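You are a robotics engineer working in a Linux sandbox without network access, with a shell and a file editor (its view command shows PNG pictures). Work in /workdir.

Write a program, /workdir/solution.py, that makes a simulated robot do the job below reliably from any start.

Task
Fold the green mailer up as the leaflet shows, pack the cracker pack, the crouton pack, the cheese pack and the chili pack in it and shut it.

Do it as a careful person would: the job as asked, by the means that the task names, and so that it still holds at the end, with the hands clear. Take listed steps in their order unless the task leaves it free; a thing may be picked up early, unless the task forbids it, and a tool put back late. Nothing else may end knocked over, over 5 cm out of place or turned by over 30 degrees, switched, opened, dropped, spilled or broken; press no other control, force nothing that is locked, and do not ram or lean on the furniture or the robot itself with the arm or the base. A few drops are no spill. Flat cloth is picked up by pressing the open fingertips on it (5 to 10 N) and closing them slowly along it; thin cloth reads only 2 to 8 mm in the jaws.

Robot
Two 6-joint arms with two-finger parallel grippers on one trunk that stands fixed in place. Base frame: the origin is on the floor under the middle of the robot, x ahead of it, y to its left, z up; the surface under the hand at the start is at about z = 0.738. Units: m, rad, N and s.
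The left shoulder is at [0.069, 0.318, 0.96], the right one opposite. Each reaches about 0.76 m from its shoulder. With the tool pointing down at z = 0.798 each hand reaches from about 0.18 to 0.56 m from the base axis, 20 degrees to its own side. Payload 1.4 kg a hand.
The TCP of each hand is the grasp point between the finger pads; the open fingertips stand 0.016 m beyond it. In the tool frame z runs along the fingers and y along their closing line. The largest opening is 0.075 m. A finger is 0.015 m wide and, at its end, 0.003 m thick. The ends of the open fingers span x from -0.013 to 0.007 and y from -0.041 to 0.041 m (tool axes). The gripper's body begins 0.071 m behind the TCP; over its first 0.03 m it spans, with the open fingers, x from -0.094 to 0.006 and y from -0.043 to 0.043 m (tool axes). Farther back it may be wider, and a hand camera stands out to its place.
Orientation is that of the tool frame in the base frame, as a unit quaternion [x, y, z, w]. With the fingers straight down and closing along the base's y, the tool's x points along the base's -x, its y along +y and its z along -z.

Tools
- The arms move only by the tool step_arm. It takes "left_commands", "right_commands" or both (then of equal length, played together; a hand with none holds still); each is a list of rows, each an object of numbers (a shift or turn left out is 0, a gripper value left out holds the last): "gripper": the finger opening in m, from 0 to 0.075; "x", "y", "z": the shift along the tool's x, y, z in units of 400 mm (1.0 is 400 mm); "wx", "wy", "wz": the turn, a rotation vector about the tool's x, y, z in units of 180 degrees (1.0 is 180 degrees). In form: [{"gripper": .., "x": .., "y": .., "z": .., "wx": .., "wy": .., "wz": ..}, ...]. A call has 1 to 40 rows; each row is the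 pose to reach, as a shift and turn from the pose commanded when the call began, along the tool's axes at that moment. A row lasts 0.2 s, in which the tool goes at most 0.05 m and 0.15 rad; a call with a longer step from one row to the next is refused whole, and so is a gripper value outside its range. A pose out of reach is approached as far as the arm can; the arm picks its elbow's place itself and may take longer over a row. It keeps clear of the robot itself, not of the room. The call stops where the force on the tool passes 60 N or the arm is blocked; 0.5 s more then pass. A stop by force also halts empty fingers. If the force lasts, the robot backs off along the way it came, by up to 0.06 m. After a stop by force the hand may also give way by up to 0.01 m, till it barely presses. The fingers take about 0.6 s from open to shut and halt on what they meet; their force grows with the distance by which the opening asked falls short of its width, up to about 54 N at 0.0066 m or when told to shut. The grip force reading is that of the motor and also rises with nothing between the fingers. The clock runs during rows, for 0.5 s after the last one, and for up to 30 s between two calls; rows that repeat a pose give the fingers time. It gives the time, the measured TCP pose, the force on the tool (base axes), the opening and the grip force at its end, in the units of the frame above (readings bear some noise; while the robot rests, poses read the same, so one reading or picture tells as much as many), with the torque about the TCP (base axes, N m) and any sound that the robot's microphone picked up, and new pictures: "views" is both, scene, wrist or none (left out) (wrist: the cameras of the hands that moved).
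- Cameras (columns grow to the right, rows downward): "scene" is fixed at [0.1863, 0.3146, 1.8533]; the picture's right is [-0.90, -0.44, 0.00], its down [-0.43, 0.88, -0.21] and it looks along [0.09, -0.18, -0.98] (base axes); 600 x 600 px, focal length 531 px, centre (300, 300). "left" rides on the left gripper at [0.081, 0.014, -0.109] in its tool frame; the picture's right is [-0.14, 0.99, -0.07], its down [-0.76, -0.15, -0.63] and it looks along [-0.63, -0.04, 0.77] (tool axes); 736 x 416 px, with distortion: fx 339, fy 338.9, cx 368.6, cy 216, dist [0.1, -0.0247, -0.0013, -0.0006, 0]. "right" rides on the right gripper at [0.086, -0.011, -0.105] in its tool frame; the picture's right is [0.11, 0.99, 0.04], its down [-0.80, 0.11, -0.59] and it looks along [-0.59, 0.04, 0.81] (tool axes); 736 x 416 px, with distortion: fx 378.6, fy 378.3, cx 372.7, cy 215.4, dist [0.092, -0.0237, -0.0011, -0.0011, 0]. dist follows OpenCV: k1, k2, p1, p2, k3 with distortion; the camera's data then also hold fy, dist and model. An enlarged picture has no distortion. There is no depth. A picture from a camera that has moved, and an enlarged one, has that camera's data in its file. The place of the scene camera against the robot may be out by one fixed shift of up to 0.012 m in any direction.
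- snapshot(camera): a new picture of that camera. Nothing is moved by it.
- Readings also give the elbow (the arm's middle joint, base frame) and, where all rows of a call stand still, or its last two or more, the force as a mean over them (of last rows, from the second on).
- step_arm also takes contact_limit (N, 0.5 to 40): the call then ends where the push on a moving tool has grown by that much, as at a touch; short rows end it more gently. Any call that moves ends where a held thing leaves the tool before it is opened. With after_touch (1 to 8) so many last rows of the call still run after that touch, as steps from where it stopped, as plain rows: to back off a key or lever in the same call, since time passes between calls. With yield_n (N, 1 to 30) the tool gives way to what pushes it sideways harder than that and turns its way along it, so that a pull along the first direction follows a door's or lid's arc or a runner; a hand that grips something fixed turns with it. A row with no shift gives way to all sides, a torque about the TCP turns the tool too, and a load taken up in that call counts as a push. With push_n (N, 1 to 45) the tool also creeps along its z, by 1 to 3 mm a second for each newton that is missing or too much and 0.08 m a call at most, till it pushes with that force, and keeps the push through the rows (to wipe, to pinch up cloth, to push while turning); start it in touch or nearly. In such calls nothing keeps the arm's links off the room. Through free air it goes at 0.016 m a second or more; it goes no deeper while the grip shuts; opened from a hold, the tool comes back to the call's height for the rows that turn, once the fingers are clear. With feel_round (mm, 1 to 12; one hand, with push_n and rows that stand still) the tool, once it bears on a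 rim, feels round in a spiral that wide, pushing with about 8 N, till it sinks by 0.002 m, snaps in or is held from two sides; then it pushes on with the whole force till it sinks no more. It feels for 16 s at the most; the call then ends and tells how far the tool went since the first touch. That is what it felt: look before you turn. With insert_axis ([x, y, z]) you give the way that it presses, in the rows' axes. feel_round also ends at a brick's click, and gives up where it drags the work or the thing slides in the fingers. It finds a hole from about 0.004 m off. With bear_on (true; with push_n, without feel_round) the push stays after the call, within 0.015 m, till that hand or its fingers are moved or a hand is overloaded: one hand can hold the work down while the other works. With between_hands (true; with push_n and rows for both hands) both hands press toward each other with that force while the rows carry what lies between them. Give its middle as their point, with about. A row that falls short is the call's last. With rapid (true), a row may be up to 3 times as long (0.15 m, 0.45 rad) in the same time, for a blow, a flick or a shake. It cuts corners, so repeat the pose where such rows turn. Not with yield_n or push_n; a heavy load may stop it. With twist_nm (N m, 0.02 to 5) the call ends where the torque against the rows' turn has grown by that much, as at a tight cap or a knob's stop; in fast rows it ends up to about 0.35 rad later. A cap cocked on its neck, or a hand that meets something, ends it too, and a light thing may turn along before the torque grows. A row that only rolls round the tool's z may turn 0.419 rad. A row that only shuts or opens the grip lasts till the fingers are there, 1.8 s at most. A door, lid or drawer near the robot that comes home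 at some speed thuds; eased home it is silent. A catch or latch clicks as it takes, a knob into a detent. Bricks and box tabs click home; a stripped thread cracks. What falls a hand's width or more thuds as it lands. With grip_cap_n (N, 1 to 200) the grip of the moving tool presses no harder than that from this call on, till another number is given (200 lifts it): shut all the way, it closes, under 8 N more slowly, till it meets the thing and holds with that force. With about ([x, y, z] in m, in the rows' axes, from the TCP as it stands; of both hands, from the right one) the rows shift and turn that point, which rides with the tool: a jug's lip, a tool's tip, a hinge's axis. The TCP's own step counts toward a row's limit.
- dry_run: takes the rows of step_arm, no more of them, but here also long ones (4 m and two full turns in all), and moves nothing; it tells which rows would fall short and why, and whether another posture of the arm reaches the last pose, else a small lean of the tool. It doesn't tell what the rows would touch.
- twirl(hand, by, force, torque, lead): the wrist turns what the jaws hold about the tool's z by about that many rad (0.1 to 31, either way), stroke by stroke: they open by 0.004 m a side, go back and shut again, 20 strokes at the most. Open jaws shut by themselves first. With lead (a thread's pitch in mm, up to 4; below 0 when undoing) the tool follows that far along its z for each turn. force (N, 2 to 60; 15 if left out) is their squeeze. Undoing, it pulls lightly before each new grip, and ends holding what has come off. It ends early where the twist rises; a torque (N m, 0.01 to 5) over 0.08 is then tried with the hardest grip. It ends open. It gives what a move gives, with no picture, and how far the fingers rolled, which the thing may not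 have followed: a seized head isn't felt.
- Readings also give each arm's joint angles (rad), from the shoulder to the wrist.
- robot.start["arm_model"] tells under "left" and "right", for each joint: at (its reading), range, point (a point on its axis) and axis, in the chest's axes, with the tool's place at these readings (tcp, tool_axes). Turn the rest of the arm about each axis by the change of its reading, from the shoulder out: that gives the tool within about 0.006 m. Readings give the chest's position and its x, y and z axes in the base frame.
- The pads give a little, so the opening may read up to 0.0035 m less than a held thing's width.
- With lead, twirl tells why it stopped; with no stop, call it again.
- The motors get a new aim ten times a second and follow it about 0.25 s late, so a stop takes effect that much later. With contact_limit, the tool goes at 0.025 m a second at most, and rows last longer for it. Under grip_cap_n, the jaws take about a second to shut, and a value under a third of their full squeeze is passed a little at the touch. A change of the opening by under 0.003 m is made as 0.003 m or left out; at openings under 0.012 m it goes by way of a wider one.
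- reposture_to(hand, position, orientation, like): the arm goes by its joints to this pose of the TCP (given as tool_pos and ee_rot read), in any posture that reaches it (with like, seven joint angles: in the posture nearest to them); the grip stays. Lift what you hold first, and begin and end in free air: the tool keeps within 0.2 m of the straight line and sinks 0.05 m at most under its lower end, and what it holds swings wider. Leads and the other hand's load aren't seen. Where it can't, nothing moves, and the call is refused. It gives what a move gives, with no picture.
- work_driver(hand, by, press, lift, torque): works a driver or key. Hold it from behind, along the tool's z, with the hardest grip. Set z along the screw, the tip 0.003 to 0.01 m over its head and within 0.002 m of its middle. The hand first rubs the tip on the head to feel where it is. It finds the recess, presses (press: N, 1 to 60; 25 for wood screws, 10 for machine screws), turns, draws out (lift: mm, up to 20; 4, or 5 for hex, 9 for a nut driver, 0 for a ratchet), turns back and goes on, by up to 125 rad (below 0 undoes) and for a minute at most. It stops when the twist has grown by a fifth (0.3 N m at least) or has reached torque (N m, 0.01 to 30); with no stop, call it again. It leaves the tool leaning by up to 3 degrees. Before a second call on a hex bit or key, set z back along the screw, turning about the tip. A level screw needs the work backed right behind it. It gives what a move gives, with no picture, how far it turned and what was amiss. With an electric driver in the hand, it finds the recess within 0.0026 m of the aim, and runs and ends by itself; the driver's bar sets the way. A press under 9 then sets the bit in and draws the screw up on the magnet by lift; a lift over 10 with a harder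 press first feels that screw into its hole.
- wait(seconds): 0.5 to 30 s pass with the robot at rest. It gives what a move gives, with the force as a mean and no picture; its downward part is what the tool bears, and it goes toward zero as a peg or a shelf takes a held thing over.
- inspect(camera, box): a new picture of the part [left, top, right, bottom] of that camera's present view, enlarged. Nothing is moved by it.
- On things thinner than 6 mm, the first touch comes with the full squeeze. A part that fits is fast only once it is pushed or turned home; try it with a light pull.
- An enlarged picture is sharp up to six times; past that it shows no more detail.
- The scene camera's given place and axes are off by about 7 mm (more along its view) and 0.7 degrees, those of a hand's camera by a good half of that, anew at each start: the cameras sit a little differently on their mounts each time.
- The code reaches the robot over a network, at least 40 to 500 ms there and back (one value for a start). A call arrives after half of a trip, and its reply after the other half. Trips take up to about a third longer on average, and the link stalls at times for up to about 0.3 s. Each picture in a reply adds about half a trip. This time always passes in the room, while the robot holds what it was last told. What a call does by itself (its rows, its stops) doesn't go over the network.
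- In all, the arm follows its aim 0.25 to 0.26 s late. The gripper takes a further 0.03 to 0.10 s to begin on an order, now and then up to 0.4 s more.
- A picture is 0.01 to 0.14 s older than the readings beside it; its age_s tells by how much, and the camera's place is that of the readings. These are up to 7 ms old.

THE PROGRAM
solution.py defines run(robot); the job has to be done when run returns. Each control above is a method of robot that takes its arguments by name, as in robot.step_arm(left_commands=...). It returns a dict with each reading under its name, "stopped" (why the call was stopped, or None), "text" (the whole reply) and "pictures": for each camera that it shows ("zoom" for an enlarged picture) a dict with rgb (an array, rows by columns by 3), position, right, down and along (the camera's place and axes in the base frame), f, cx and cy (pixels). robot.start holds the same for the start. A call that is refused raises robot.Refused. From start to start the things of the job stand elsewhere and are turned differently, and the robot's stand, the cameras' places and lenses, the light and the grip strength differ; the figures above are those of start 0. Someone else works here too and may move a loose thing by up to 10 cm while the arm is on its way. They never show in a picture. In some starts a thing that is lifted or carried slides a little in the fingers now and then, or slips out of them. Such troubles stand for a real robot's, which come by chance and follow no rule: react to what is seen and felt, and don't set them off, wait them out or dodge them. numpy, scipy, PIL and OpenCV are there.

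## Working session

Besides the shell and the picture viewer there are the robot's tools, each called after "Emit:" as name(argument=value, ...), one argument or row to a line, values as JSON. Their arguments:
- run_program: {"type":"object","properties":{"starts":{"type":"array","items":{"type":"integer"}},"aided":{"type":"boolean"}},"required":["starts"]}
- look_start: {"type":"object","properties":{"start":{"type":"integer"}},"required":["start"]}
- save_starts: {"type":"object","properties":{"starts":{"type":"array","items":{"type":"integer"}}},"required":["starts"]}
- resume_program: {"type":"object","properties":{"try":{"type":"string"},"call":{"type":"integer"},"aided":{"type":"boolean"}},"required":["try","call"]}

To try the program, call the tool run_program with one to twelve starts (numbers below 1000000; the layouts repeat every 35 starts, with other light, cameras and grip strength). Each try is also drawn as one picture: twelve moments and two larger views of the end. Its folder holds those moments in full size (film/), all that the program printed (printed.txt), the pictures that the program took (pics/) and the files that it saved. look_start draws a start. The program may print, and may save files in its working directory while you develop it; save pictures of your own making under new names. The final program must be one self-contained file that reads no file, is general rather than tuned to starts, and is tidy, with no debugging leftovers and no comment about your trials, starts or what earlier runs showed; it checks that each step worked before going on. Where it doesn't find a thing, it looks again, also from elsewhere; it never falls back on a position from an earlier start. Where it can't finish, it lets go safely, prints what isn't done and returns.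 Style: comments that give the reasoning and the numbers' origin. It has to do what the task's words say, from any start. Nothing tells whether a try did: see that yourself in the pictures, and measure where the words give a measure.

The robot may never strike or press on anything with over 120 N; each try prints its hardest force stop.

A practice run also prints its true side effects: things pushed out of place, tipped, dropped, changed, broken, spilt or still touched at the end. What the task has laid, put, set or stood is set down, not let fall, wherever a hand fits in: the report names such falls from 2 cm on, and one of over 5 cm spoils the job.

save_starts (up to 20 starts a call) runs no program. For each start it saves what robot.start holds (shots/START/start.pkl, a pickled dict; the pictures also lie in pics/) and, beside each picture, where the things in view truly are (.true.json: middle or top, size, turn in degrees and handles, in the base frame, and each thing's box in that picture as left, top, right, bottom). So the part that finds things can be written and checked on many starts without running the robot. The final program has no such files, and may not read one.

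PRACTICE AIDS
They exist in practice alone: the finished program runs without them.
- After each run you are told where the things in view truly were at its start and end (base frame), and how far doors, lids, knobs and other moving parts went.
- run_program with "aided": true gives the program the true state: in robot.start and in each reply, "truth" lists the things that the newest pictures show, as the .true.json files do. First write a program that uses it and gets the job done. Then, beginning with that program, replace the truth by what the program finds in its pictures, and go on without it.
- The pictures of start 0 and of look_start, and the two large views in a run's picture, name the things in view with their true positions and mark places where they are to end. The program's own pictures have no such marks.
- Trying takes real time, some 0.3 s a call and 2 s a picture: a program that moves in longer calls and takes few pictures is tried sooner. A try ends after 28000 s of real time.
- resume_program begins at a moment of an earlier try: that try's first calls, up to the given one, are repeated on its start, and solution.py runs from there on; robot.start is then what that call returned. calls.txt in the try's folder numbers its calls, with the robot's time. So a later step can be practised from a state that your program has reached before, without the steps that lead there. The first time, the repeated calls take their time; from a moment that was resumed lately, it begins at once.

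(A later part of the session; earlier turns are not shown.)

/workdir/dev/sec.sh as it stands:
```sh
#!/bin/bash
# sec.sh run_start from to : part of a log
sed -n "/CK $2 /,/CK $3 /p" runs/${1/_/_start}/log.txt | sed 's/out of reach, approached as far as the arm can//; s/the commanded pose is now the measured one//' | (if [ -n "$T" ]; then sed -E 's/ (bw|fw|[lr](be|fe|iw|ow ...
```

```bash
cd /workdir; sed -n 1,235p src/b_vision.py
```

```text
# ---------------------------------------------------------------- seeing the mailer

class View:
    """A picture without distortion, with its camera and its pixels sorted by colour."""

    def __init__(self, picture, arm=None):
        self.lens = np.array([[picture["f"], 0, picture["cx"] - 0.5],
                              [0, picture.get("fy", picture["f"]), picture["cy"] - 0.5],
                              [0, 0, 1]])
        self.rgb = np.ascontiguousarray(picture["rgb"], np.uint8)
        if picture.get("dist") is not None:
            self.rgb = cv2.undistort(self.rgb, self.lens, np.array(picture["dist"], float))
        self.arm = arm
        self.given = (arm and arm.read, 1000 * np.array(picture["position"]),
                      np.array([picture["right"], picture["down"], picture["along"]]).T)
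        self.place_camera()
        self.free = np.float32(self.rgb.any(-1))        # what the hand itself doesn't hide
        for part in hand_shape(arm.width, 4)[:3] if arm else ():
            tip, axes = arm.place()
            cv2.fillPoly(self.free, [cv2.convexHull(np.int32(self.pixels(tip + part @ axes.T)))], 0)
        self.sort_pixels()

    def sort_pixels(self):
        """Sets the masks of the board, the table, the packs, and of what tells of the board."""
        # Of their summed channels, the board has about 0.12 more green than red, and the table
        # and the board's cut edges at least 0.14 more red than blue.
        red, green, blue = cv2.split(cv2.GaussianBlur(self.rgb.astype(np.float32), (0, 0), 0.7))
        total = red + green + blue + 20
        warmth = (red - blue) / total
        greenness = (green - red) / total * ((warmth < 0.17) & (green > blue))
        board = np.median(np.append(greenness[greenness > 0.065], 0.12))
        self.mask = np.float32(np.clip((greenness / board - 0.25) / 0.3, 0, 1))
        known = np.uint8((self.mask > 0.5) | (warmth > 0.07))
        known = cv2.erode(cv2.dilate(known, np.ones((5, 5))), np.ones((7, 7))) * self.free
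        # In log colour ratios, the wood, grey things and their blends lie within 0.05 of one
        # line, and the packs' yellow, orange, red and blue 0.15 to 1 away from it.
        logs = np.log(cv2.GaussianBlur(self.rgb.astype(np.float32), (0, 0), 1) + 10)
        ratios = logs[..., :2] - logs[..., 1:]
        wood = np.median(np.vstack([ratios[(known > 0) & (self.mask < 0.1)], [0.25, 0.25]]), 0)
        share = np.clip(ratios @ wood / (wood @ wood), 0, 1.15)
        vivid = np.linalg.norm(ratios - share[..., None] * wood, axis=-1) > 0.125
        self.hue = wrap(heading(np.moveaxis(ratios, -1, 0)) + 30)    # rises from blue to yellow
        self.wood = np.float32(share > 0.6) * self.free
        self.vivid = np.float32(vivid & (self.mask < 0.3)) * self.free
        # What is neither board nor table (the robot, a pack) may hide either, and tells nothing.
        packs = cv2.dilate(cv2.erode(self.vivid, np.ones((7, 7))), np.ones((13, 13)))
        self.known = known * (1 - packs)

    def place_camera(self):
        self.position, self.axes = self.arm.camera(*self.given) if self.arm else self.given[1:]

    def pixels(self, points):
        local = (points - self.position) @ self.axes
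        depth = np.maximum(local[..., 2:], 10)
        return local[..., :2] / depth * np.diag(self.lens)[:2] + self.lens[:2, 2]

    def spot(self, pixel, height):
        """The point at this height that a pixel shows."""
        ray = self.axes @ np.linalg.solve(self.lens, (*pixel, 1))
        return self.position + ray * (height - self.position[2]) / min(ray[2], -1e-3)

    def sample(self, image, points):
        """The image's values at a grid of points; 0 outside the picture."""
        return cv2.remap(image, self.pixels(points).astype(np.float32), None, cv2.INTER_LINEAR)


def blank_panels():
    """The die-cut as measured in pictures of the flat blank: for each panel its parent, the
    way it extends from its crease, the crease's distance that way, and its outline. X runs
    along the mailer to its right and Y toward the lid, from the middle of its floor."""
    def both(*half):
        return list(half) + [(-x, y) for x, y in reversed(half)]

    panels = {
        "floor": (None, None, None, both((103.2, -64), (103.2, 64))),
        "front wall": ("floor", (0, -1), 64, both(
            (100, -64), (100, -126.4), (11, -126.4), (9.5, -121), (4, -116))),
        "back wall": ("floor", (0, 1), 64, both((100, 64), (100, 127.1))),
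        "lid": ("back wall", (0, 1), 127.1, both((92.2, 127.1), (92.2, 251.7))),
        "tuck flap": ("lid", (0, 1), 251.7, both(
            (87.7, 251.7), (87.7, 290), (82, 302.5), (69, 309.6))),
    }
    ear = [(100, 66.3), (155, 66.3), (159.5, 71.7), (159.5, 109), (134, 123), (100, 125.3)]
    for side, word in SIDE_NAME.items():
        for name, parent, crease, outline in (
                ("front ear", "front wall", 100, [(x, -y) for x, y in ear]),
                ("back ear", "back wall", 100, ear),
                ("outer wall", "floor", 103.2,
                 [(103.2, -65.3), (166.3, -65.3), (166.3, 65.3), (103.2, 65.3)]),
                ("wall top", word + " outer wall", 166.3,
                 [(166.3, -63), (173.1, -61), (173.1, 61), (166.3, 63)]),
                ("inner wall", word + " wall top", 173.1,
                 [(173.1, -61), (233.8, -58), (233.8, 58), (173.1, 61)]),
                ("lid wing", "lid", 92.2,
                 [(92.2, 130), (102, 131.8), (109.3, 135.5), (120, 144), (130, 156), (146, 182),
                  (146, 226.5), (92.2, 246)])):
            panels[word + " " + name] = (parent, (side, 0), crease,
                                         [(side * x, y) for x, y in outline])
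    return panels


BOARD = 3.0
PANELS = blank_panels()
OUTLINES = [np.array([(x, y, 0) for x, y in panel[3]], float) for panel in PANELS.values()]
CORNERS = np.concatenate(OUTLINES)
PANEL_NUMBERS = np.arange(len(PANELS))[:, None]
PANEL_MAP = np.full((701, 701), -1, np.int32)    # the panel at each mm of the flat blank
for _index, _outline in enumerate(OUTLINES):
    cv2.fillPoly(PANEL_MAP, [np.int32(16 * (_outline[:, :2] + 350))], _index, shift=4)


def panel_at(points):
    cells = np.clip(points[..., :2] + 350.5, 0, 700).astype(int)
    return PANEL_MAP[cells[..., 1], cells[..., 0]]


def cut_edges():
    """The cut edges in short pieces, and the slots: their panels, corners and outward directions."""
    names, pieces = list(PANELS), []
    for index, outline in enumerate(OUTLINES):
        sense = np.sign(cv2.contourArea(np.float32(outline[:, :2]), oriented=True))
        for a, b in zip(outline, np.roll(outline, -1, 0)):
            length = np.linalg.norm(b - a)
            out = sense * np.cross(b - a, UP) / length
            marks = np.linspace(a, b, int(length / 10) + 2)
            for c, d in zip(marks, marks[1:]):
                other = panel_at((c + d) / 2 + 2 * out)
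                if other < 0 or not (PANELS[names[other]][0] == names[index]
                                     or PANELS[names[index]][0] == names[other]):
                    half = UP * BOARD / 2
                    pieces.append((index, [c - half, d - half, d + half, c + half], out))
    slot = np.array([(94.9, 21, 1.5), (98.5, 21, 1.5), (98.5, 46.3, 1.5), (94.9, 46.3, 1.5)])
    pieces += [(0, slot * (x, y, 1), UP) for x in (-1, 1) for y in (-1, 1)]
    return [np.array(column) for column in zip(*pieces)]


EDGE_PANEL, EDGE_CORNERS, EDGE_OUT = cut_edges()
STANCE = ("x", "y", "yaw")
POSE = ("x", "y", "z", "roll", "pitch", "yaw")


class Thing(dict):
    """The values that describe a thing (z is the table's height), found by drawing it as a
    view would show it and comparing that with the view's mask."""

    def __missing__(self, name):
        return 0.0

    def but(self, changes):
        return type(self)({**self, **changes})

    @property
    def axes(self):
        return rx(self["roll"]) @ ry(self["pitch"]) @ rz(self["yaw"])

    def at(self, *point):
        """A point of the thing's frame (Z from the table) in the base frame."""
        return np.array([self["x"], self["y"], self["z"]]) + self.axes @ point

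    def local(self, point):
        return (point - self.at(0, 0, 0)) @ self.axes

    def aim(self, point, axes, force=(0, 0, 0), **more):
        """An aim given in the thing's frame."""
        return Aim(self.at(*point), self.axes @ axes, self.axes @ force, **more)

    def misfit(self, views, blur):
        """The difference between drawing and pictures, smoothed over blur pixels."""
        parts = []
        for view in views:
            gap = (self.draw(view) - view.mask) * view.known
            gap = cv2.resize(gap, None, fx=1 / blur, fy=1 / blur, interpolation=cv2.INTER_AREA)
            parts.append(blur * cv2.GaussianBlur(gap, (0, 0), 1).ravel())
        return np.concatenate(parts)

    def mismatch(self, views, blur=2):
        """About the number of pixels that the drawing gets wrong."""
        return float(np.sum(self.misfit(views, blur) ** 2))

    def scanned(self, views, choices, blur=3):
        """This thing with that one of the choices of changes that the views bear out best."""
        return min(map(self.but, choices), key=lambda thing: thing.mismatch(views, blur))

    def fitted(self, views, names, blurs=(8, 4, 2)):
        """This thing with the named values fitted to the views, from coarse to fine."""
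        # Each unit moves the outline by about a millimetre.
        units = np.array([0.3 if name in POSE[3:] else 1.0 for name in names])
        best = self

        def moved(by):
            return best.but({name: best[name] + d for name, d in zip(names, by * units)})

        for blur in blurs:
            gap = best.misfit(views, blur)
            for _ in range(8):
                slopes = np.array([moved(d).misfit(views, blur) - moved(-d).misfit(views, blur)
                                   for d in np.eye(len(names)) * blur / 4]) / (blur / 2)
                # The damping leaves alone what the views don't show.
                step = -np.linalg.solve(slopes @ slopes.T + np.eye(len(names)) / blur, slopes @ gap)
                trials = [(thing.misfit(views, blur), thing)
                          for thing in (moved(step * gain) for gain in (0.5, 1, 2))]
                trial_gap, trial = min(trials, key=lambda pair: pair[0] @ pair[0])
                if trial_gap @ trial_gap >= gap @ gap:
                    break
                gap, best = trial_gap, trial
                if np.abs(step).max() < blur / 10:
                    break
        return best


class Mailer(Thing):
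    """The mailer's pose and, under each panel's name, how far its crease is folded."""

    def frames(self):
        """The turns and the shifts that take the flat blank's points to each panel."""
        frames = {"floor": (self.axes, self.at(0, 0, BOARD / 2))}
        for name, (parent, way, crease, _) in list(PANELS.items())[1:]:
            axes, shift = frames[parent]
            pivot = crease * np.array([*way, 0])
            folded = axes @ turn(np.radians(self[name]) * np.array([way[1], -way[0], 0]))
            frames[name] = (folded, shift + (axes - folded) @ pivot)
        return [np.array(column) for column in zip(*frames.values())]

    def crossed(self, starts, ends):
        """For each panel and each of these lines, whether the line passes through the panel."""
        axes, shifts = self.frames()
        starts, ends = ((points - shifts[:, None]) @ axes for points in (starts, ends))
        share = starts[..., 2] / (starts[..., 2] - ends[..., 2] + 1e-9)
        hits = panel_at(starts + share[..., None] * (ends - starts))
        return (hits == PANEL_NUMBERS) & (share > 0) & (share < 1)

    def draw(self, view):
        """1 where the view would show the green faces, else 0."""
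        axes, shifts = self.frames()
        image = np.zeros(view.mask.shape, np.uint8)
```

```bash
cd /workdir; sed -n 236,275p src/b_vision.py; sed -n '/^def table_grid/,$p' src/b_vision.py
```

```text
        for outline, frame, shift in zip(OUTLINES, axes, shifts):
            for face in (-BOARD / 2, BOARD / 2):
                corners = view.pixels((outline + face * UP) @ frame.T + shift)
                cv2.fillPoly(image, [np.int32(16 * corners)], 1, shift=4)
        # Cut edges are tan. One shows if it faces the camera and no other panel lies between.
        quads = EDGE_CORNERS @ axes[EDGE_PANEL].transpose(0, 2, 1) + shifts[EDGE_PANEL, None]
        eyes = np.einsum("pi,pij->pj", view.position - shifts, axes)
        facing = np.sum((eyes[EDGE_PANEL] - EDGE_CORNERS.mean(1)) * EDGE_OUT, 1) > 0
        quads, others = quads[facing], EDGE_PANEL[facing] != PANEL_NUMBERS
        hidden = (self.crossed(quads.mean(1), view.position) & others).any(0)
        if not hidden.all():
            cv2.fillPoly(image, np.int32(16 * view.pixels(quads[~hidden])), 0, shift=4)
        return image

    def doubt(self, views):
        """The share of its drawing that the views don't show as board; all, if they hide it."""
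        drawn = [self.draw(view) * view.known for view in views]
        green = sum(np.sum(part * view.mask) for part, view in zip(drawn, views))
        return 1 - green / max(sum(map(np.sum, drawn)), 4000)

    def in_way_of(self, aim):
        """Whether the hand would come within 3 mm of a raised panel at this aim."""
        for part in hand_shape(aim.grip, 3):
            corners = aim.tip + part @ aim.axes.T
            corners[:, 2] = np.maximum(corners[:, 2], self["z"] + 2 * BOARD)
            if self.crossed(*corners[np.triu_indices(len(part), 1), :]).any():
                return True
        return False

    def shadow(self, grid):
        """1 in the cells of a map of the table that the mailer covers, else 0."""
        image = np.zeros(grid.shape[:2], np.uint8)
        for outline, axes, shift in zip(OUTLINES, *self.frames()):
            cells = (outline @ axes.T + shift - grid[0, 0])[:, :2] / CELL
            cv2.fillPoly(image, [np.int32(16 * cells)], 1, shift=4)
        return image


CELL = 5.0                             # of the maps of the table seen from above

def table_grid(height):
    x, y = np.meshgrid(np.arange(-150, 1100, CELL), np.arange(-750, 950, CELL))
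    return np.dstack([x, y, np.full_like(x, height)])


def find_blank(view, height):
    """Searches the whole table for the flat blank; None if the view shows too little of it."""
    grid = table_grid(height)
    votes = view.sample((2 * view.mask - 1) * view.known, grid)
    reach = int(350 / CELL)
    x, y = np.meshgrid(*[CELL * np.arange(-reach, reach + 1)] * 2)
    found = []
    for yaw in range(-270, 90, 4):
        shape = np.float32(panel_at(np.dstack([x, y, 0 * x]) @ rz(yaw)) >= 0)
        pattern = 2 * shape - cv2.dilate(shape, np.ones((7, 7)))
        _, score, _, (column, row) = cv2.minMaxLoc(cv2.matchTemplate(votes, pattern, cv2.TM_CCORR))
        found.append((score / np.abs(pattern).sum(), yaw, *grid[row + reach, column + reach]))
    score, yaw, x, y, z = max(found)
    return Mailer(x=x, y=y, z=z, yaw=yaw) if score > 0.35 else None


def sight_blank(view, guess):
    """The flat blank's place and axes in the camera's frame; None if it doesn't fit well."""
    for start in (guess, None):
        start = start or find_blank(view, guess["z"])
        if start:
            seen = start.fitted([view], STANCE, (16,)).fitted([view], POSE)
            if np.sum(seen.draw(view) * view.known) > 15000 and seen.doubt([view]) < 0.04:
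                return (seen.at(0, 0, 0) - view.position) @ view.axes, view.axes.T @ seen.axes
    return None


def calibrate(arms, batches):
    """Sets the arms' errors so that all sightings of a batch agree on one blank, lying level.

    A batch is a list of (view, place, axes) as sight_blank gives them. Returns the last blank."""
    def seen(view, place, axes):
        view.place_camera()
        return view.position + view.axes @ place, view.axes @ axes

    def gaps(values):
        for arm, error in zip(arms, np.split(values[:count], 2)):
            arm.error = error * ERROR_SIZE
        rows = [values[:count]]
        for batch, (x, y, yaw) in zip(batches, values[count + 1:].reshape(-1, 3)):
            for place, axes in (seen(*sighting) for sighting in batch):
                # One sighting is good to about 1 mm and 0.2 degrees; wild ones count less.
                gap = np.r_[place - (x, y, values[count]), turn_of(axes @ rz(-yaw)) / 0.0035]
                rows.append(gap / (1 + gap @ gap / 25) ** 0.25)
        return np.concatenate(rows)

    count = 2 * len(ERROR_SIZE)
    firsts = [seen(*batch[0]) for batch in batches]
    start = np.concatenate([arm.error / ERROR_SIZE for arm in arms] + [firsts[0][0][2:]]
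                           + [(*place[:2], heading(axes[:, 0])) for place, axes in firsts])
    values = start + least_squares(lambda d: gaps(start + d), 0 * start, method="lm",
                                   ftol=1e-3).x
    gaps(values)
    return Mailer(x=values[-3], y=values[-2], z=values[count], yaw=wrap(values[-1] + 90) - 90)


# ---------------------------------------------------------------- seeing the table and the packs

PACK_HEIGHT = 17.0                     # all four, within 2 mm


class Pack(Thing):
    """A pack lying flat, its length along its X."""

    def covers(self, point, margin):
        return all(np.abs(self.local(point))[:2] < np.array([self["length"], self["width"]]) / 2 + margin)

    def draw(self, view):
        corners = np.array([self.at(x * self["length"], y * self["width"], z) for x in (-0.5, 0.5)
                            for y in (-0.5, 0.5) for z in (0, PACK_HEIGHT)])
        hull = cv2.convexHull(np.int32(16 * view.pixels(corners)))
        return cv2.fillPoly(np.zeros(view.mask.shape, np.uint8), [hull], 1, shift=4)


def distance(one, other):
    return np.hypot(one["x"] - other["x"], one["y"] - other["y"])


def outlines_of(mask):
    return cv2.findContours(np.uint8(mask), cv2.RETR_EXTERNAL, cv2.CHAIN_APPROX_NONE)[0]


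def pack_around(points, height):
    """The smallest pack that covers these points of the table."""
    (x, y), (a, b), yaw = cv2.minAreaRect(np.float32(points)[:, :2].copy())
    return Pack(x=x, y=y, z=height, yaw=yaw + 90 * (b > a), length=max(a, b), width=min(a, b))


def packs_of(pixels, clear, view, height, split=True):
    """The packs that the patches of these pixels show, where the view is clear."""
    packs = []
    pixels = cv2.morphologyEx(pixels, cv2.MORPH_OPEN, np.ones((3, 3)))
    for outline in outlines_of(cv2.morphologyEx(pixels, cv2.MORPH_CLOSE, np.ones((5, 5)))):
        hull = cv2.convexHull(outline)
        pack = pack_around([view.spot(pixel, height + PACK_HEIGHT) for pixel in hull[:, 0]], height)
        if pack["width"] < 25 or pack["length"] > 220:
            continue
        patch = copy(view)
        patch.mask, patch.known = cv2.fillPoly(0 * pixels, [hull], 1), clear
        pack = pack.fitted([patch], STANCE + ("length", "width"), (4, 2))
        if pack["width"] > pack["length"]:
            pack.update(length=pack["width"], width=pack["length"], yaw=pack["yaw"] + 90)
        # One pack's hues span up to 20 degrees, and those of any two lie over 30 apart.
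        low, high = np.percentile(view.hue[pixels * patch.mask > 0], (15, 85))
        if split and high - low > 27:
            parts = [pixels * patch.mask * (sign * (view.hue - (low + high) / 2) > 0) for sign in (-1, 1)]
            pair = [pack for part, other in (parts, parts[::-1]) for pack in packs_of(
                part, clear * (1 - cv2.dilate(other, np.ones((5, 5)))), view, height, False)]
            if len(pair) == 2 and distance(*pair) > 30:
                packs += pair
                continue
        if (45 < pack["length"] < 98 and 30 < pack["width"] < 60
                and pack.mismatch([patch]) < 0.06 * patch.mask.sum()):
            rim = cv2.erode(view.free, np.ones((7, 7)), borderValue=0)[outline[:, 0, 1], outline[:, 0, 0]]
            packs.append(pack.but(dict(whole=rim.mean() > 0.85)))
    return packs


def packs_in(view, height, without=()):
    """The packs that a near view shows on ground of this height, less the given ones."""
    clear = view.free
    for pack in without:
        clear = clear * (1 - cv2.dilate(pack.draw(view), np.ones((11, 11))))
    return packs_of(view.vivid * clear, clear, view, height)


class Table:
    """A map of the table: where it is bare, and where things of a pack's colour and size lie."""

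    def __init__(self, views, blank):
        self.grid = table_grid(blank["z"])
        total, top, vivid = np.zeros((3, *self.grid.shape[:2]))
        for view in views:
            # Steep, near views count most; the scene camera, which is uncalibrated, least.
            away = view.position - self.grid
            weight = (away[..., 2] / np.sum(away ** 2, -1) * 400) ** 2 * (1 if view.arm else 0.01)
            total += weight * view.sample(view.free, self.grid)
            top += weight * view.sample(np.maximum(view.wood, view.vivid), self.grid)
            vivid += weight * view.sample(view.vivid, self.grid + UP * PACK_HEIGHT / 2)
        covered = np.uint8(panel_at(blank.local(self.grid)) >= 0) | (vivid > 0.4 * total)
        self.top = cv2.morphologyEx(np.uint8(top > 0.6 * total) | covered, cv2.MORPH_CLOSE,
                                    np.ones((5, 5)))
        self.packs = []
        for outline in outlines_of(cv2.morphologyEx(np.uint8(vivid > 0.4 * total), cv2.MORPH_CLOSE,
                                                    np.ones((3, 3)))):
            pack = pack_around(self.grid[outline[:, 0, 1], outline[:, 0, 0]], blank["z"])
            near = np.linalg.norm(self.grid - pack.at(0, 0, 0), axis=-1)
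            if (20 < pack["width"] and 35 < pack["length"] < 125 and self.top[near < 70].mean() > 0.6
                    and np.linalg.norm(blank.local(pack.at(0, 0, 0))) < 620):
                self.packs.append(pack)
                self.top[near < pack["width"] / 2] = 1
        self.find_strip(total > 0, blank)

    def find_strip(self, seen, blank):
        """The widest free strip before the robot: from the table's edge to the leaflet."""
        middle = blank.at(0, 60, 0)
        others = self.grid[seen & (cv2.morphologyEx(1 - self.top, cv2.MORPH_OPEN,
                                                    np.ones((7, 7))) > 0)]
        strips = []
        for yaw in range(-45, 46):
            ahead, aside = ((others - middle) @ rz(yaw)).T[:2]
            ahead = np.append(ahead[np.abs(aside) < 280], (-400, 500))
            near, far = ahead[ahead < 0].max(), ahead[ahead > 0].min()
            strips.append((far - near, yaw, near, far))
        _, self.yaw, near, far = max(strips)
        self.ahead = rz(self.yaw)[:, 0]
        self.edge, self.leaflet = middle @ self.ahead + (near, far)

    def room(self, points):
        """How far points lie within the table's top."""
        return self.depth_in(self.top, points)

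    def clearance(self, mailers, points):
        """How far points lie from the mailer in any of these poses."""
        return self.depth_in(1 - np.max([mailer.shadow(self.grid) for mailer in mailers], 0), points)

    def depth_in(self, area, points):
        cells = np.int32((np.array(points) - self.grid[0, 0]) / CELL + 0.5)
        return CELL * cv2.distanceTransform(area, cv2.DIST_L2, 5)[cells[..., 1], cells[..., 0]]
```

```bash
cd /workdir; grep -h '^table yaw' runs/070_start{14,16,18,4,6,7,9,11,13,15}/log.txt runs/066_start{1,10,12,17,3,5}/log.txt | cut -c1-62; python3 - <<'E'
import cv2,numpy as np,glob
F=['070_start14','070_start18','070_start16','066_start10']
ims=[cv2.imread('runs/%s/map.png'%f) for f in F]
S=[cv2.resize(cv2.imread(sorted(glob.glob('runs/%s/pics/*scene.png'%f))[0]),(340,340),interpolation=cv2.INTER_AREA) for f in F]
cv2.imwrite('tmp/z.png',np.vstack([np.hstack(ims),np.hstack(S)]))
E
grep -E '^CK (survey|laid|fw|beR)' runs/070_start{14,16,18}/log.txt runs/066_start10/log.txt | cut -c1-110
```

```text
table yaw 7 edge 191 leaflet 647 goal 330 0 -110 packs [array(
table yaw -5 edge 172 leaflet 654 goal 335 10 -95 packs [array
table yaw 3 edge 155 leaflet 645 goal 325 0 -115 packs [array(
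table yaw -4 edge 218 leaflet 720 goal 395 0 -90 packs [array(
table yaw 9 edge 252 leaflet 756 goal 395 0 -90 packs [array([
table yaw 8 edge 249 leaflet 718 goal 390 0 -90 packs [array([
table yaw 5 edge 220 leaflet 711 goal 385 0 -90 packs [array([
table yaw -15 edge 206 leaflet 708 goal 390 0 -90 packs [array
table yaw -3 edge 309 leaflet 808 goal 435 0 -90 packs [array(
table yaw -13 edge 248 leaflet 753 goal 395 0 -90 packs [array
table yaw 13 edge 226 leaflet 712 goal 390 0 -90 packs [array(
table yaw -3 edge 164 leaflet 660 goal 335 0 -90 packs [array(
table yaw -4 edge 277 leaflet 782 goal 400 0 -90 packs [array(
table yaw -6 edge 343 leaflet 846 goal 470 0 -90 packs [array(
table yaw 11 edge 307 leaflet 808 goal 435 0 -90 packs [array(
table yaw -24 edge 215 leaflet 677 goal 385 0 -90 packs [array
runs/070_start14/log.txt:CK survey #65 t=120 est(279.7 150.2 -94.4) d(5.3 0.8 3.0 1.4) tilt0 
runs/070_start14/log.txt:CK laid #353 t=726 est(308.4 -6.0 -99.1) d(10.6 5.0 -2.3 1.1) tilt0 
runs/070_start14/log.txt:CK beR #407 t=843 est(309.4 -4.3 -99.1) d(9.6 3.3 -2.3 1.1) tilt0 lbe=?/93 rbe=88/87 
runs/070_start16/log.txt:CK survey #65 t=134 est(317.2 125.8 -103.2) d(-5.2 10.2 -1.1 2.2) tilt0 
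runs/070_start16/log.txt:CK laid #146 t=307 est(327.4 7.8 -97.6) d(-1.4 11.2 0.1 1.6) tilt0 
runs/070_start16/log.txt:CK beR #203 t=439 est(327.6 9.6 -97.4) d(-1.6 9.4 0.1 1.4) tilt0 lbe=?/93 rbe=92/92 
runs/070_start16/log.txt:CK fw #249 t=535 est(329.1 5.9 -97.3) d(-3.1 11.1 0.1 1.3) tilt0 fw=79/77 lfe=-1/0 lb
runs/070_start18/log.txt:CK survey #65 t=116 est(292.4 138.7 -109.2) d(7.6 -4.7 2.3 -0.8) tilt0 
runs/070_start18/log.txt:CK laid #343 t=573 est(319.4 5.3 -116.0) d(4.6 -3.3 0.7 -1.0) tilt0 
runs/066_start10/log.txt:CK survey #65 t=122 est(347.9 -26.1 -69.2) d(0.1 11.1 -0.8 2.2) tilt0 
runs/066_start10/log.txt:CK laid #166 t=310 est(337.4 -4.5 -91.6) d(-0.4 11.5 -0.1 2.6) tilt0 
runs/066_start10/log.txt:CK beR #219 t=430 est(336.4 -4.0 -91.3) d(0.6 11.0 -0.1 2.3) tilt0 lbe=?/90 rbe=90/90
runs/066_start10/log.txt:CK fw #259 t=513 est(337.8 -7.7 -91.3) d(-1.8 11.7 -0.1 1.3) tilt0 fw=77/76 lbe=?/90 
```

View /workdir/tmp/z.png

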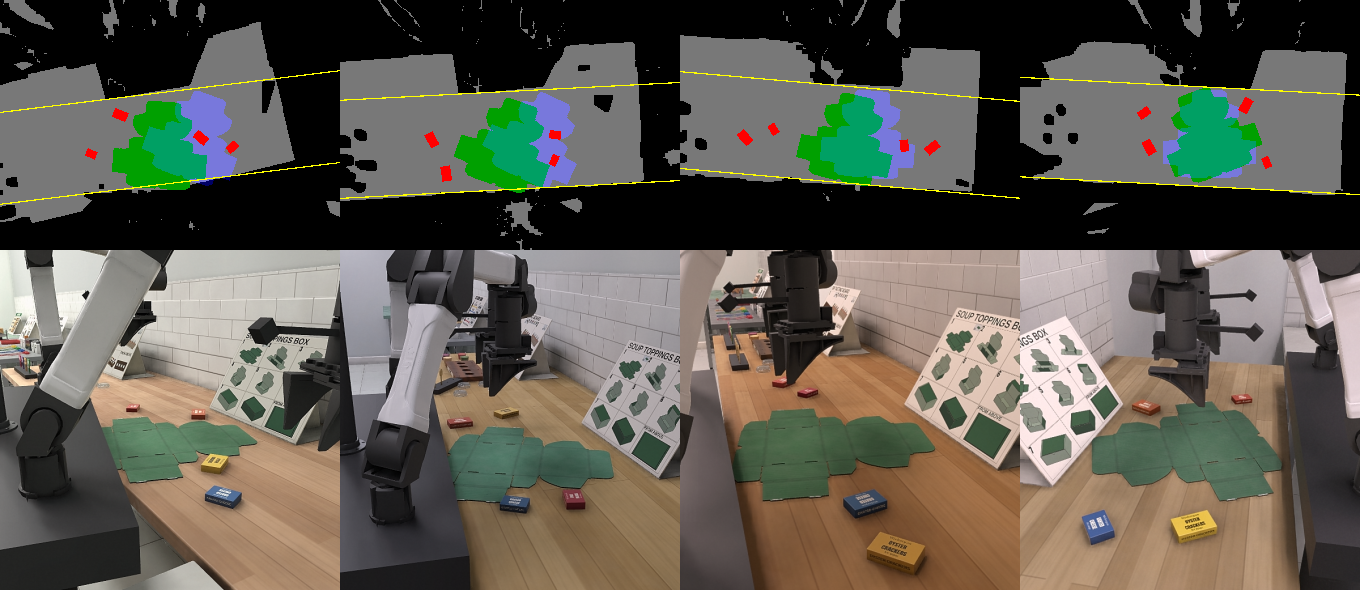

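```bash
cd /workdir; W=140 bash dev/sec.sh 070_14 survey laid | grep -E 'nudge|>' | head -9; W=150 bash dev/sec.sh 070_14 beR fw | cut -c1-150 | head -24;  W=150 bash dev/sec.sh 070_16 beR feR | grep -E '>|fold_over:2[0-9]' | head -6
```

```text
 #116 nudge_blank:15 r tip[507 28 248] off[1 0 0] w75 F[-0.1 -0.1 0.8] d(-0 4 2) 
 #122 nudge_blank:16 l tip[-95 35 3] off[-14 -1 3] w0 F[4.3 0.3 -3.7] d(140 39 3) 
 #127 nudge_blank:15 r tip[360 -23 249] off[0 -3 1] w75 F[0. 0.2 0.3] d(-1 7 0) 
 #131 nudge_blank:16 l tip[-136 216 6] off[-22 -9 6] w0 F[4.8 1.6 -5.3] d(3 8 -2) 
   > LIMIT 132 left 2 [-16.1  78.3  15.6  89.4  -2.4 -64.9] go
 #136 nudge_blank:15 r tip[356 -4 248] off[0 0 0] w75 F[0. -0.1 0.5] d(-2 7 1) 
 #139 nudge_blank:16 l tip[-215 -52 3] off[11 -72 3] w0 F[-6.1 9.7 -14.2] d(-2 10 0) 
 #144 nudge_blank:15 r tip[356 4 248] off[0 -1 0] w75 F[0.1 -0. 0.3] d(-2 6 1) 
 #147 nudge_blank:16 l tip[-212 -70 3] off[5 -77 3] w0 F[-5. 10. -15.5] d(-2 6 1) 
CK beR #407 t=843 est(309.4 -4.3 -99.1) d(9.6 3.3 -2.3 1.1) tilt0 lbe=?/93 rbe=88/87 
   > 411 right hand : row 7 (row 7: the arm would meet the robot's body; short by 0.005 m and
 #412 hold_down:6 r tip[25 -83 4] off[-35 11 23] w0 F[-2.2 0.8 -10.4] d(-6 9 1) lbe=92 rbe=88
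LOOK 0.1s #414 t=853 est(307.2 -6.8 -99.7) d(11.8 6.8 -2.3 1.7) tilt0 lbe=92/93 rbe=88/87 
 #418 grip:6 l tip[-100 95 35] off[0 1 1] w36 F[0. -0.1 -0.6] d(-9 11 2) lbe=92
 #419 pinch:3 l tip[-102 94 33] off[-2 1 -1] w2 F[0.4 -0.1 0.4] d(-8 11 2) lbe=90
 #420 tip_up:13 l tip[-104 59 102] off[-4 -1 -2] w2 F[0.5 -0.7 1.5] d(-10 2 3) TILT28 fw=27 lbe=91
 #422 tip_up:16 l tip[-99 92 33] off[1 -2 -1] w2 F[-0.2 0.2 1.6] d(-5 8 2) fw=24 lbe=90
 #425 let_go:4 l tip[-100 91 33] off[0 -1 0] w25 F[-0. 0.1 0.6] d(-5 8 2) fw=24 lbe=90 rbe=88
LOOK 0.5s #430 t=886 est(305.9 -8.4 -99.5) d(10.1 5.4 -2.3 1.5) tilt0 fw=24/22 lbe=?/93 rbe=88/87 
   > 434 right hand : row 13 (row 13: the arm would meet the robot's body; short by 0.006 m a
 #435 hold_down:6 r tip[15 0 -2] off[-70 26 52] w0 F[-1.8 1.4 -22.1] d(-7 9 1) fw=24 lbe=90 rbe=88
LOOK 0.1s #437 t=898 est(304.5 -10.5 -99.7) d(11.5 7.5 -2.3 1.7) tilt0 fw=24/22 lbe=90/93 rbe=88/87 
   > 438 left hand : row 6 (row 6: the arm would meet the robot's body; short by 0.004 m and 
   > 440 left hand : row 2 (row 2: the arm would meet the robot's body; short by 0.006 m and 
   > 443 left hand : row 4 (row 4: the arm would meet the robot's body; short by 0.011 m and 
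   > REFUSED 444 reposture_to it found no way there; nothing moved
 #444 fold_over:20 l tip[-38 -91 42] off[0 3 4] w75 F[2.3 0.8 -5.9] d(-9 10 2) fw=24 lbe=90 rbe=88
 #445 fold_over:28 l tip[-46 47 43] off[-6 64 8] w30 F[0.6 1. -2. ] d(-9 10 2) fw=24 lbe=90 rbe=88
 #446 fold_over:28 l tip[-46 34 39] off[-6 52 4] w30 F[0.6 0. -0.8] d(-9 10 2) fw=24 lbe=90 rbe=88
 #447 fold_over:28 l tip[-44 18 37] off[-4 36 1] w30 F[0.7 0.2 -1.2] d(-9 10 2) fw=24 lbe=90 rbe=88
 #448 fold_over:29 l tip[-34 -80 81] off[-1 1 0] w52 F[0.7 0.3 -1.7] d(-9 10 2) fw=24 lbe=90 rbe=88
LOOK 0.2s #451 t=921 est(305.0 -9.1 -99.5) d(11.0 6.1 -2.3 1.5) tilt0 fw=24/24 lbe=90/93 rbe=88/87 
   > 453 left hand : row 1 (row 1: the arm would meet the robot's body; short by 0.018 m and 
   > 208 right hand : row 12 (row 12: the arm would meet the robot's body; short by 0.009 m a
   > REFUSED 209 reposture_to it found no way there; nothing moved
 #240 fold_over:20 l tip[-32 -18 38] off[8 -1 3] w30 F[-1.8 3.2 -2.5] d(-11 -2 2) fw=134 lbe=90 rbe=92
 #241 fold_over:28 l tip[-32 -17 37] off[8 1 2] w30 F[-1.7 3.4 -2.8] d(-11 -2 2) fw=136 lbe=90 lfe=-2 rbe=92 rfe=-2
 #242 fold_over:28 l tip[-32 -17 37] off[8 1 2] w30 F[-1.7 3.6 -3. ] d(-11 -2 2) fw=136 lbe=90 lfe=-2 rbe=92 rfe=-2
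 #243 fold_over:28 l tip[-32 -16 37] off[8 1 2] w30 F[-1.7 3.7 -3.2] d(-11 -2 2) fw=136 lbe=90 lfe=-3 rbe=92 rfe=-3
```

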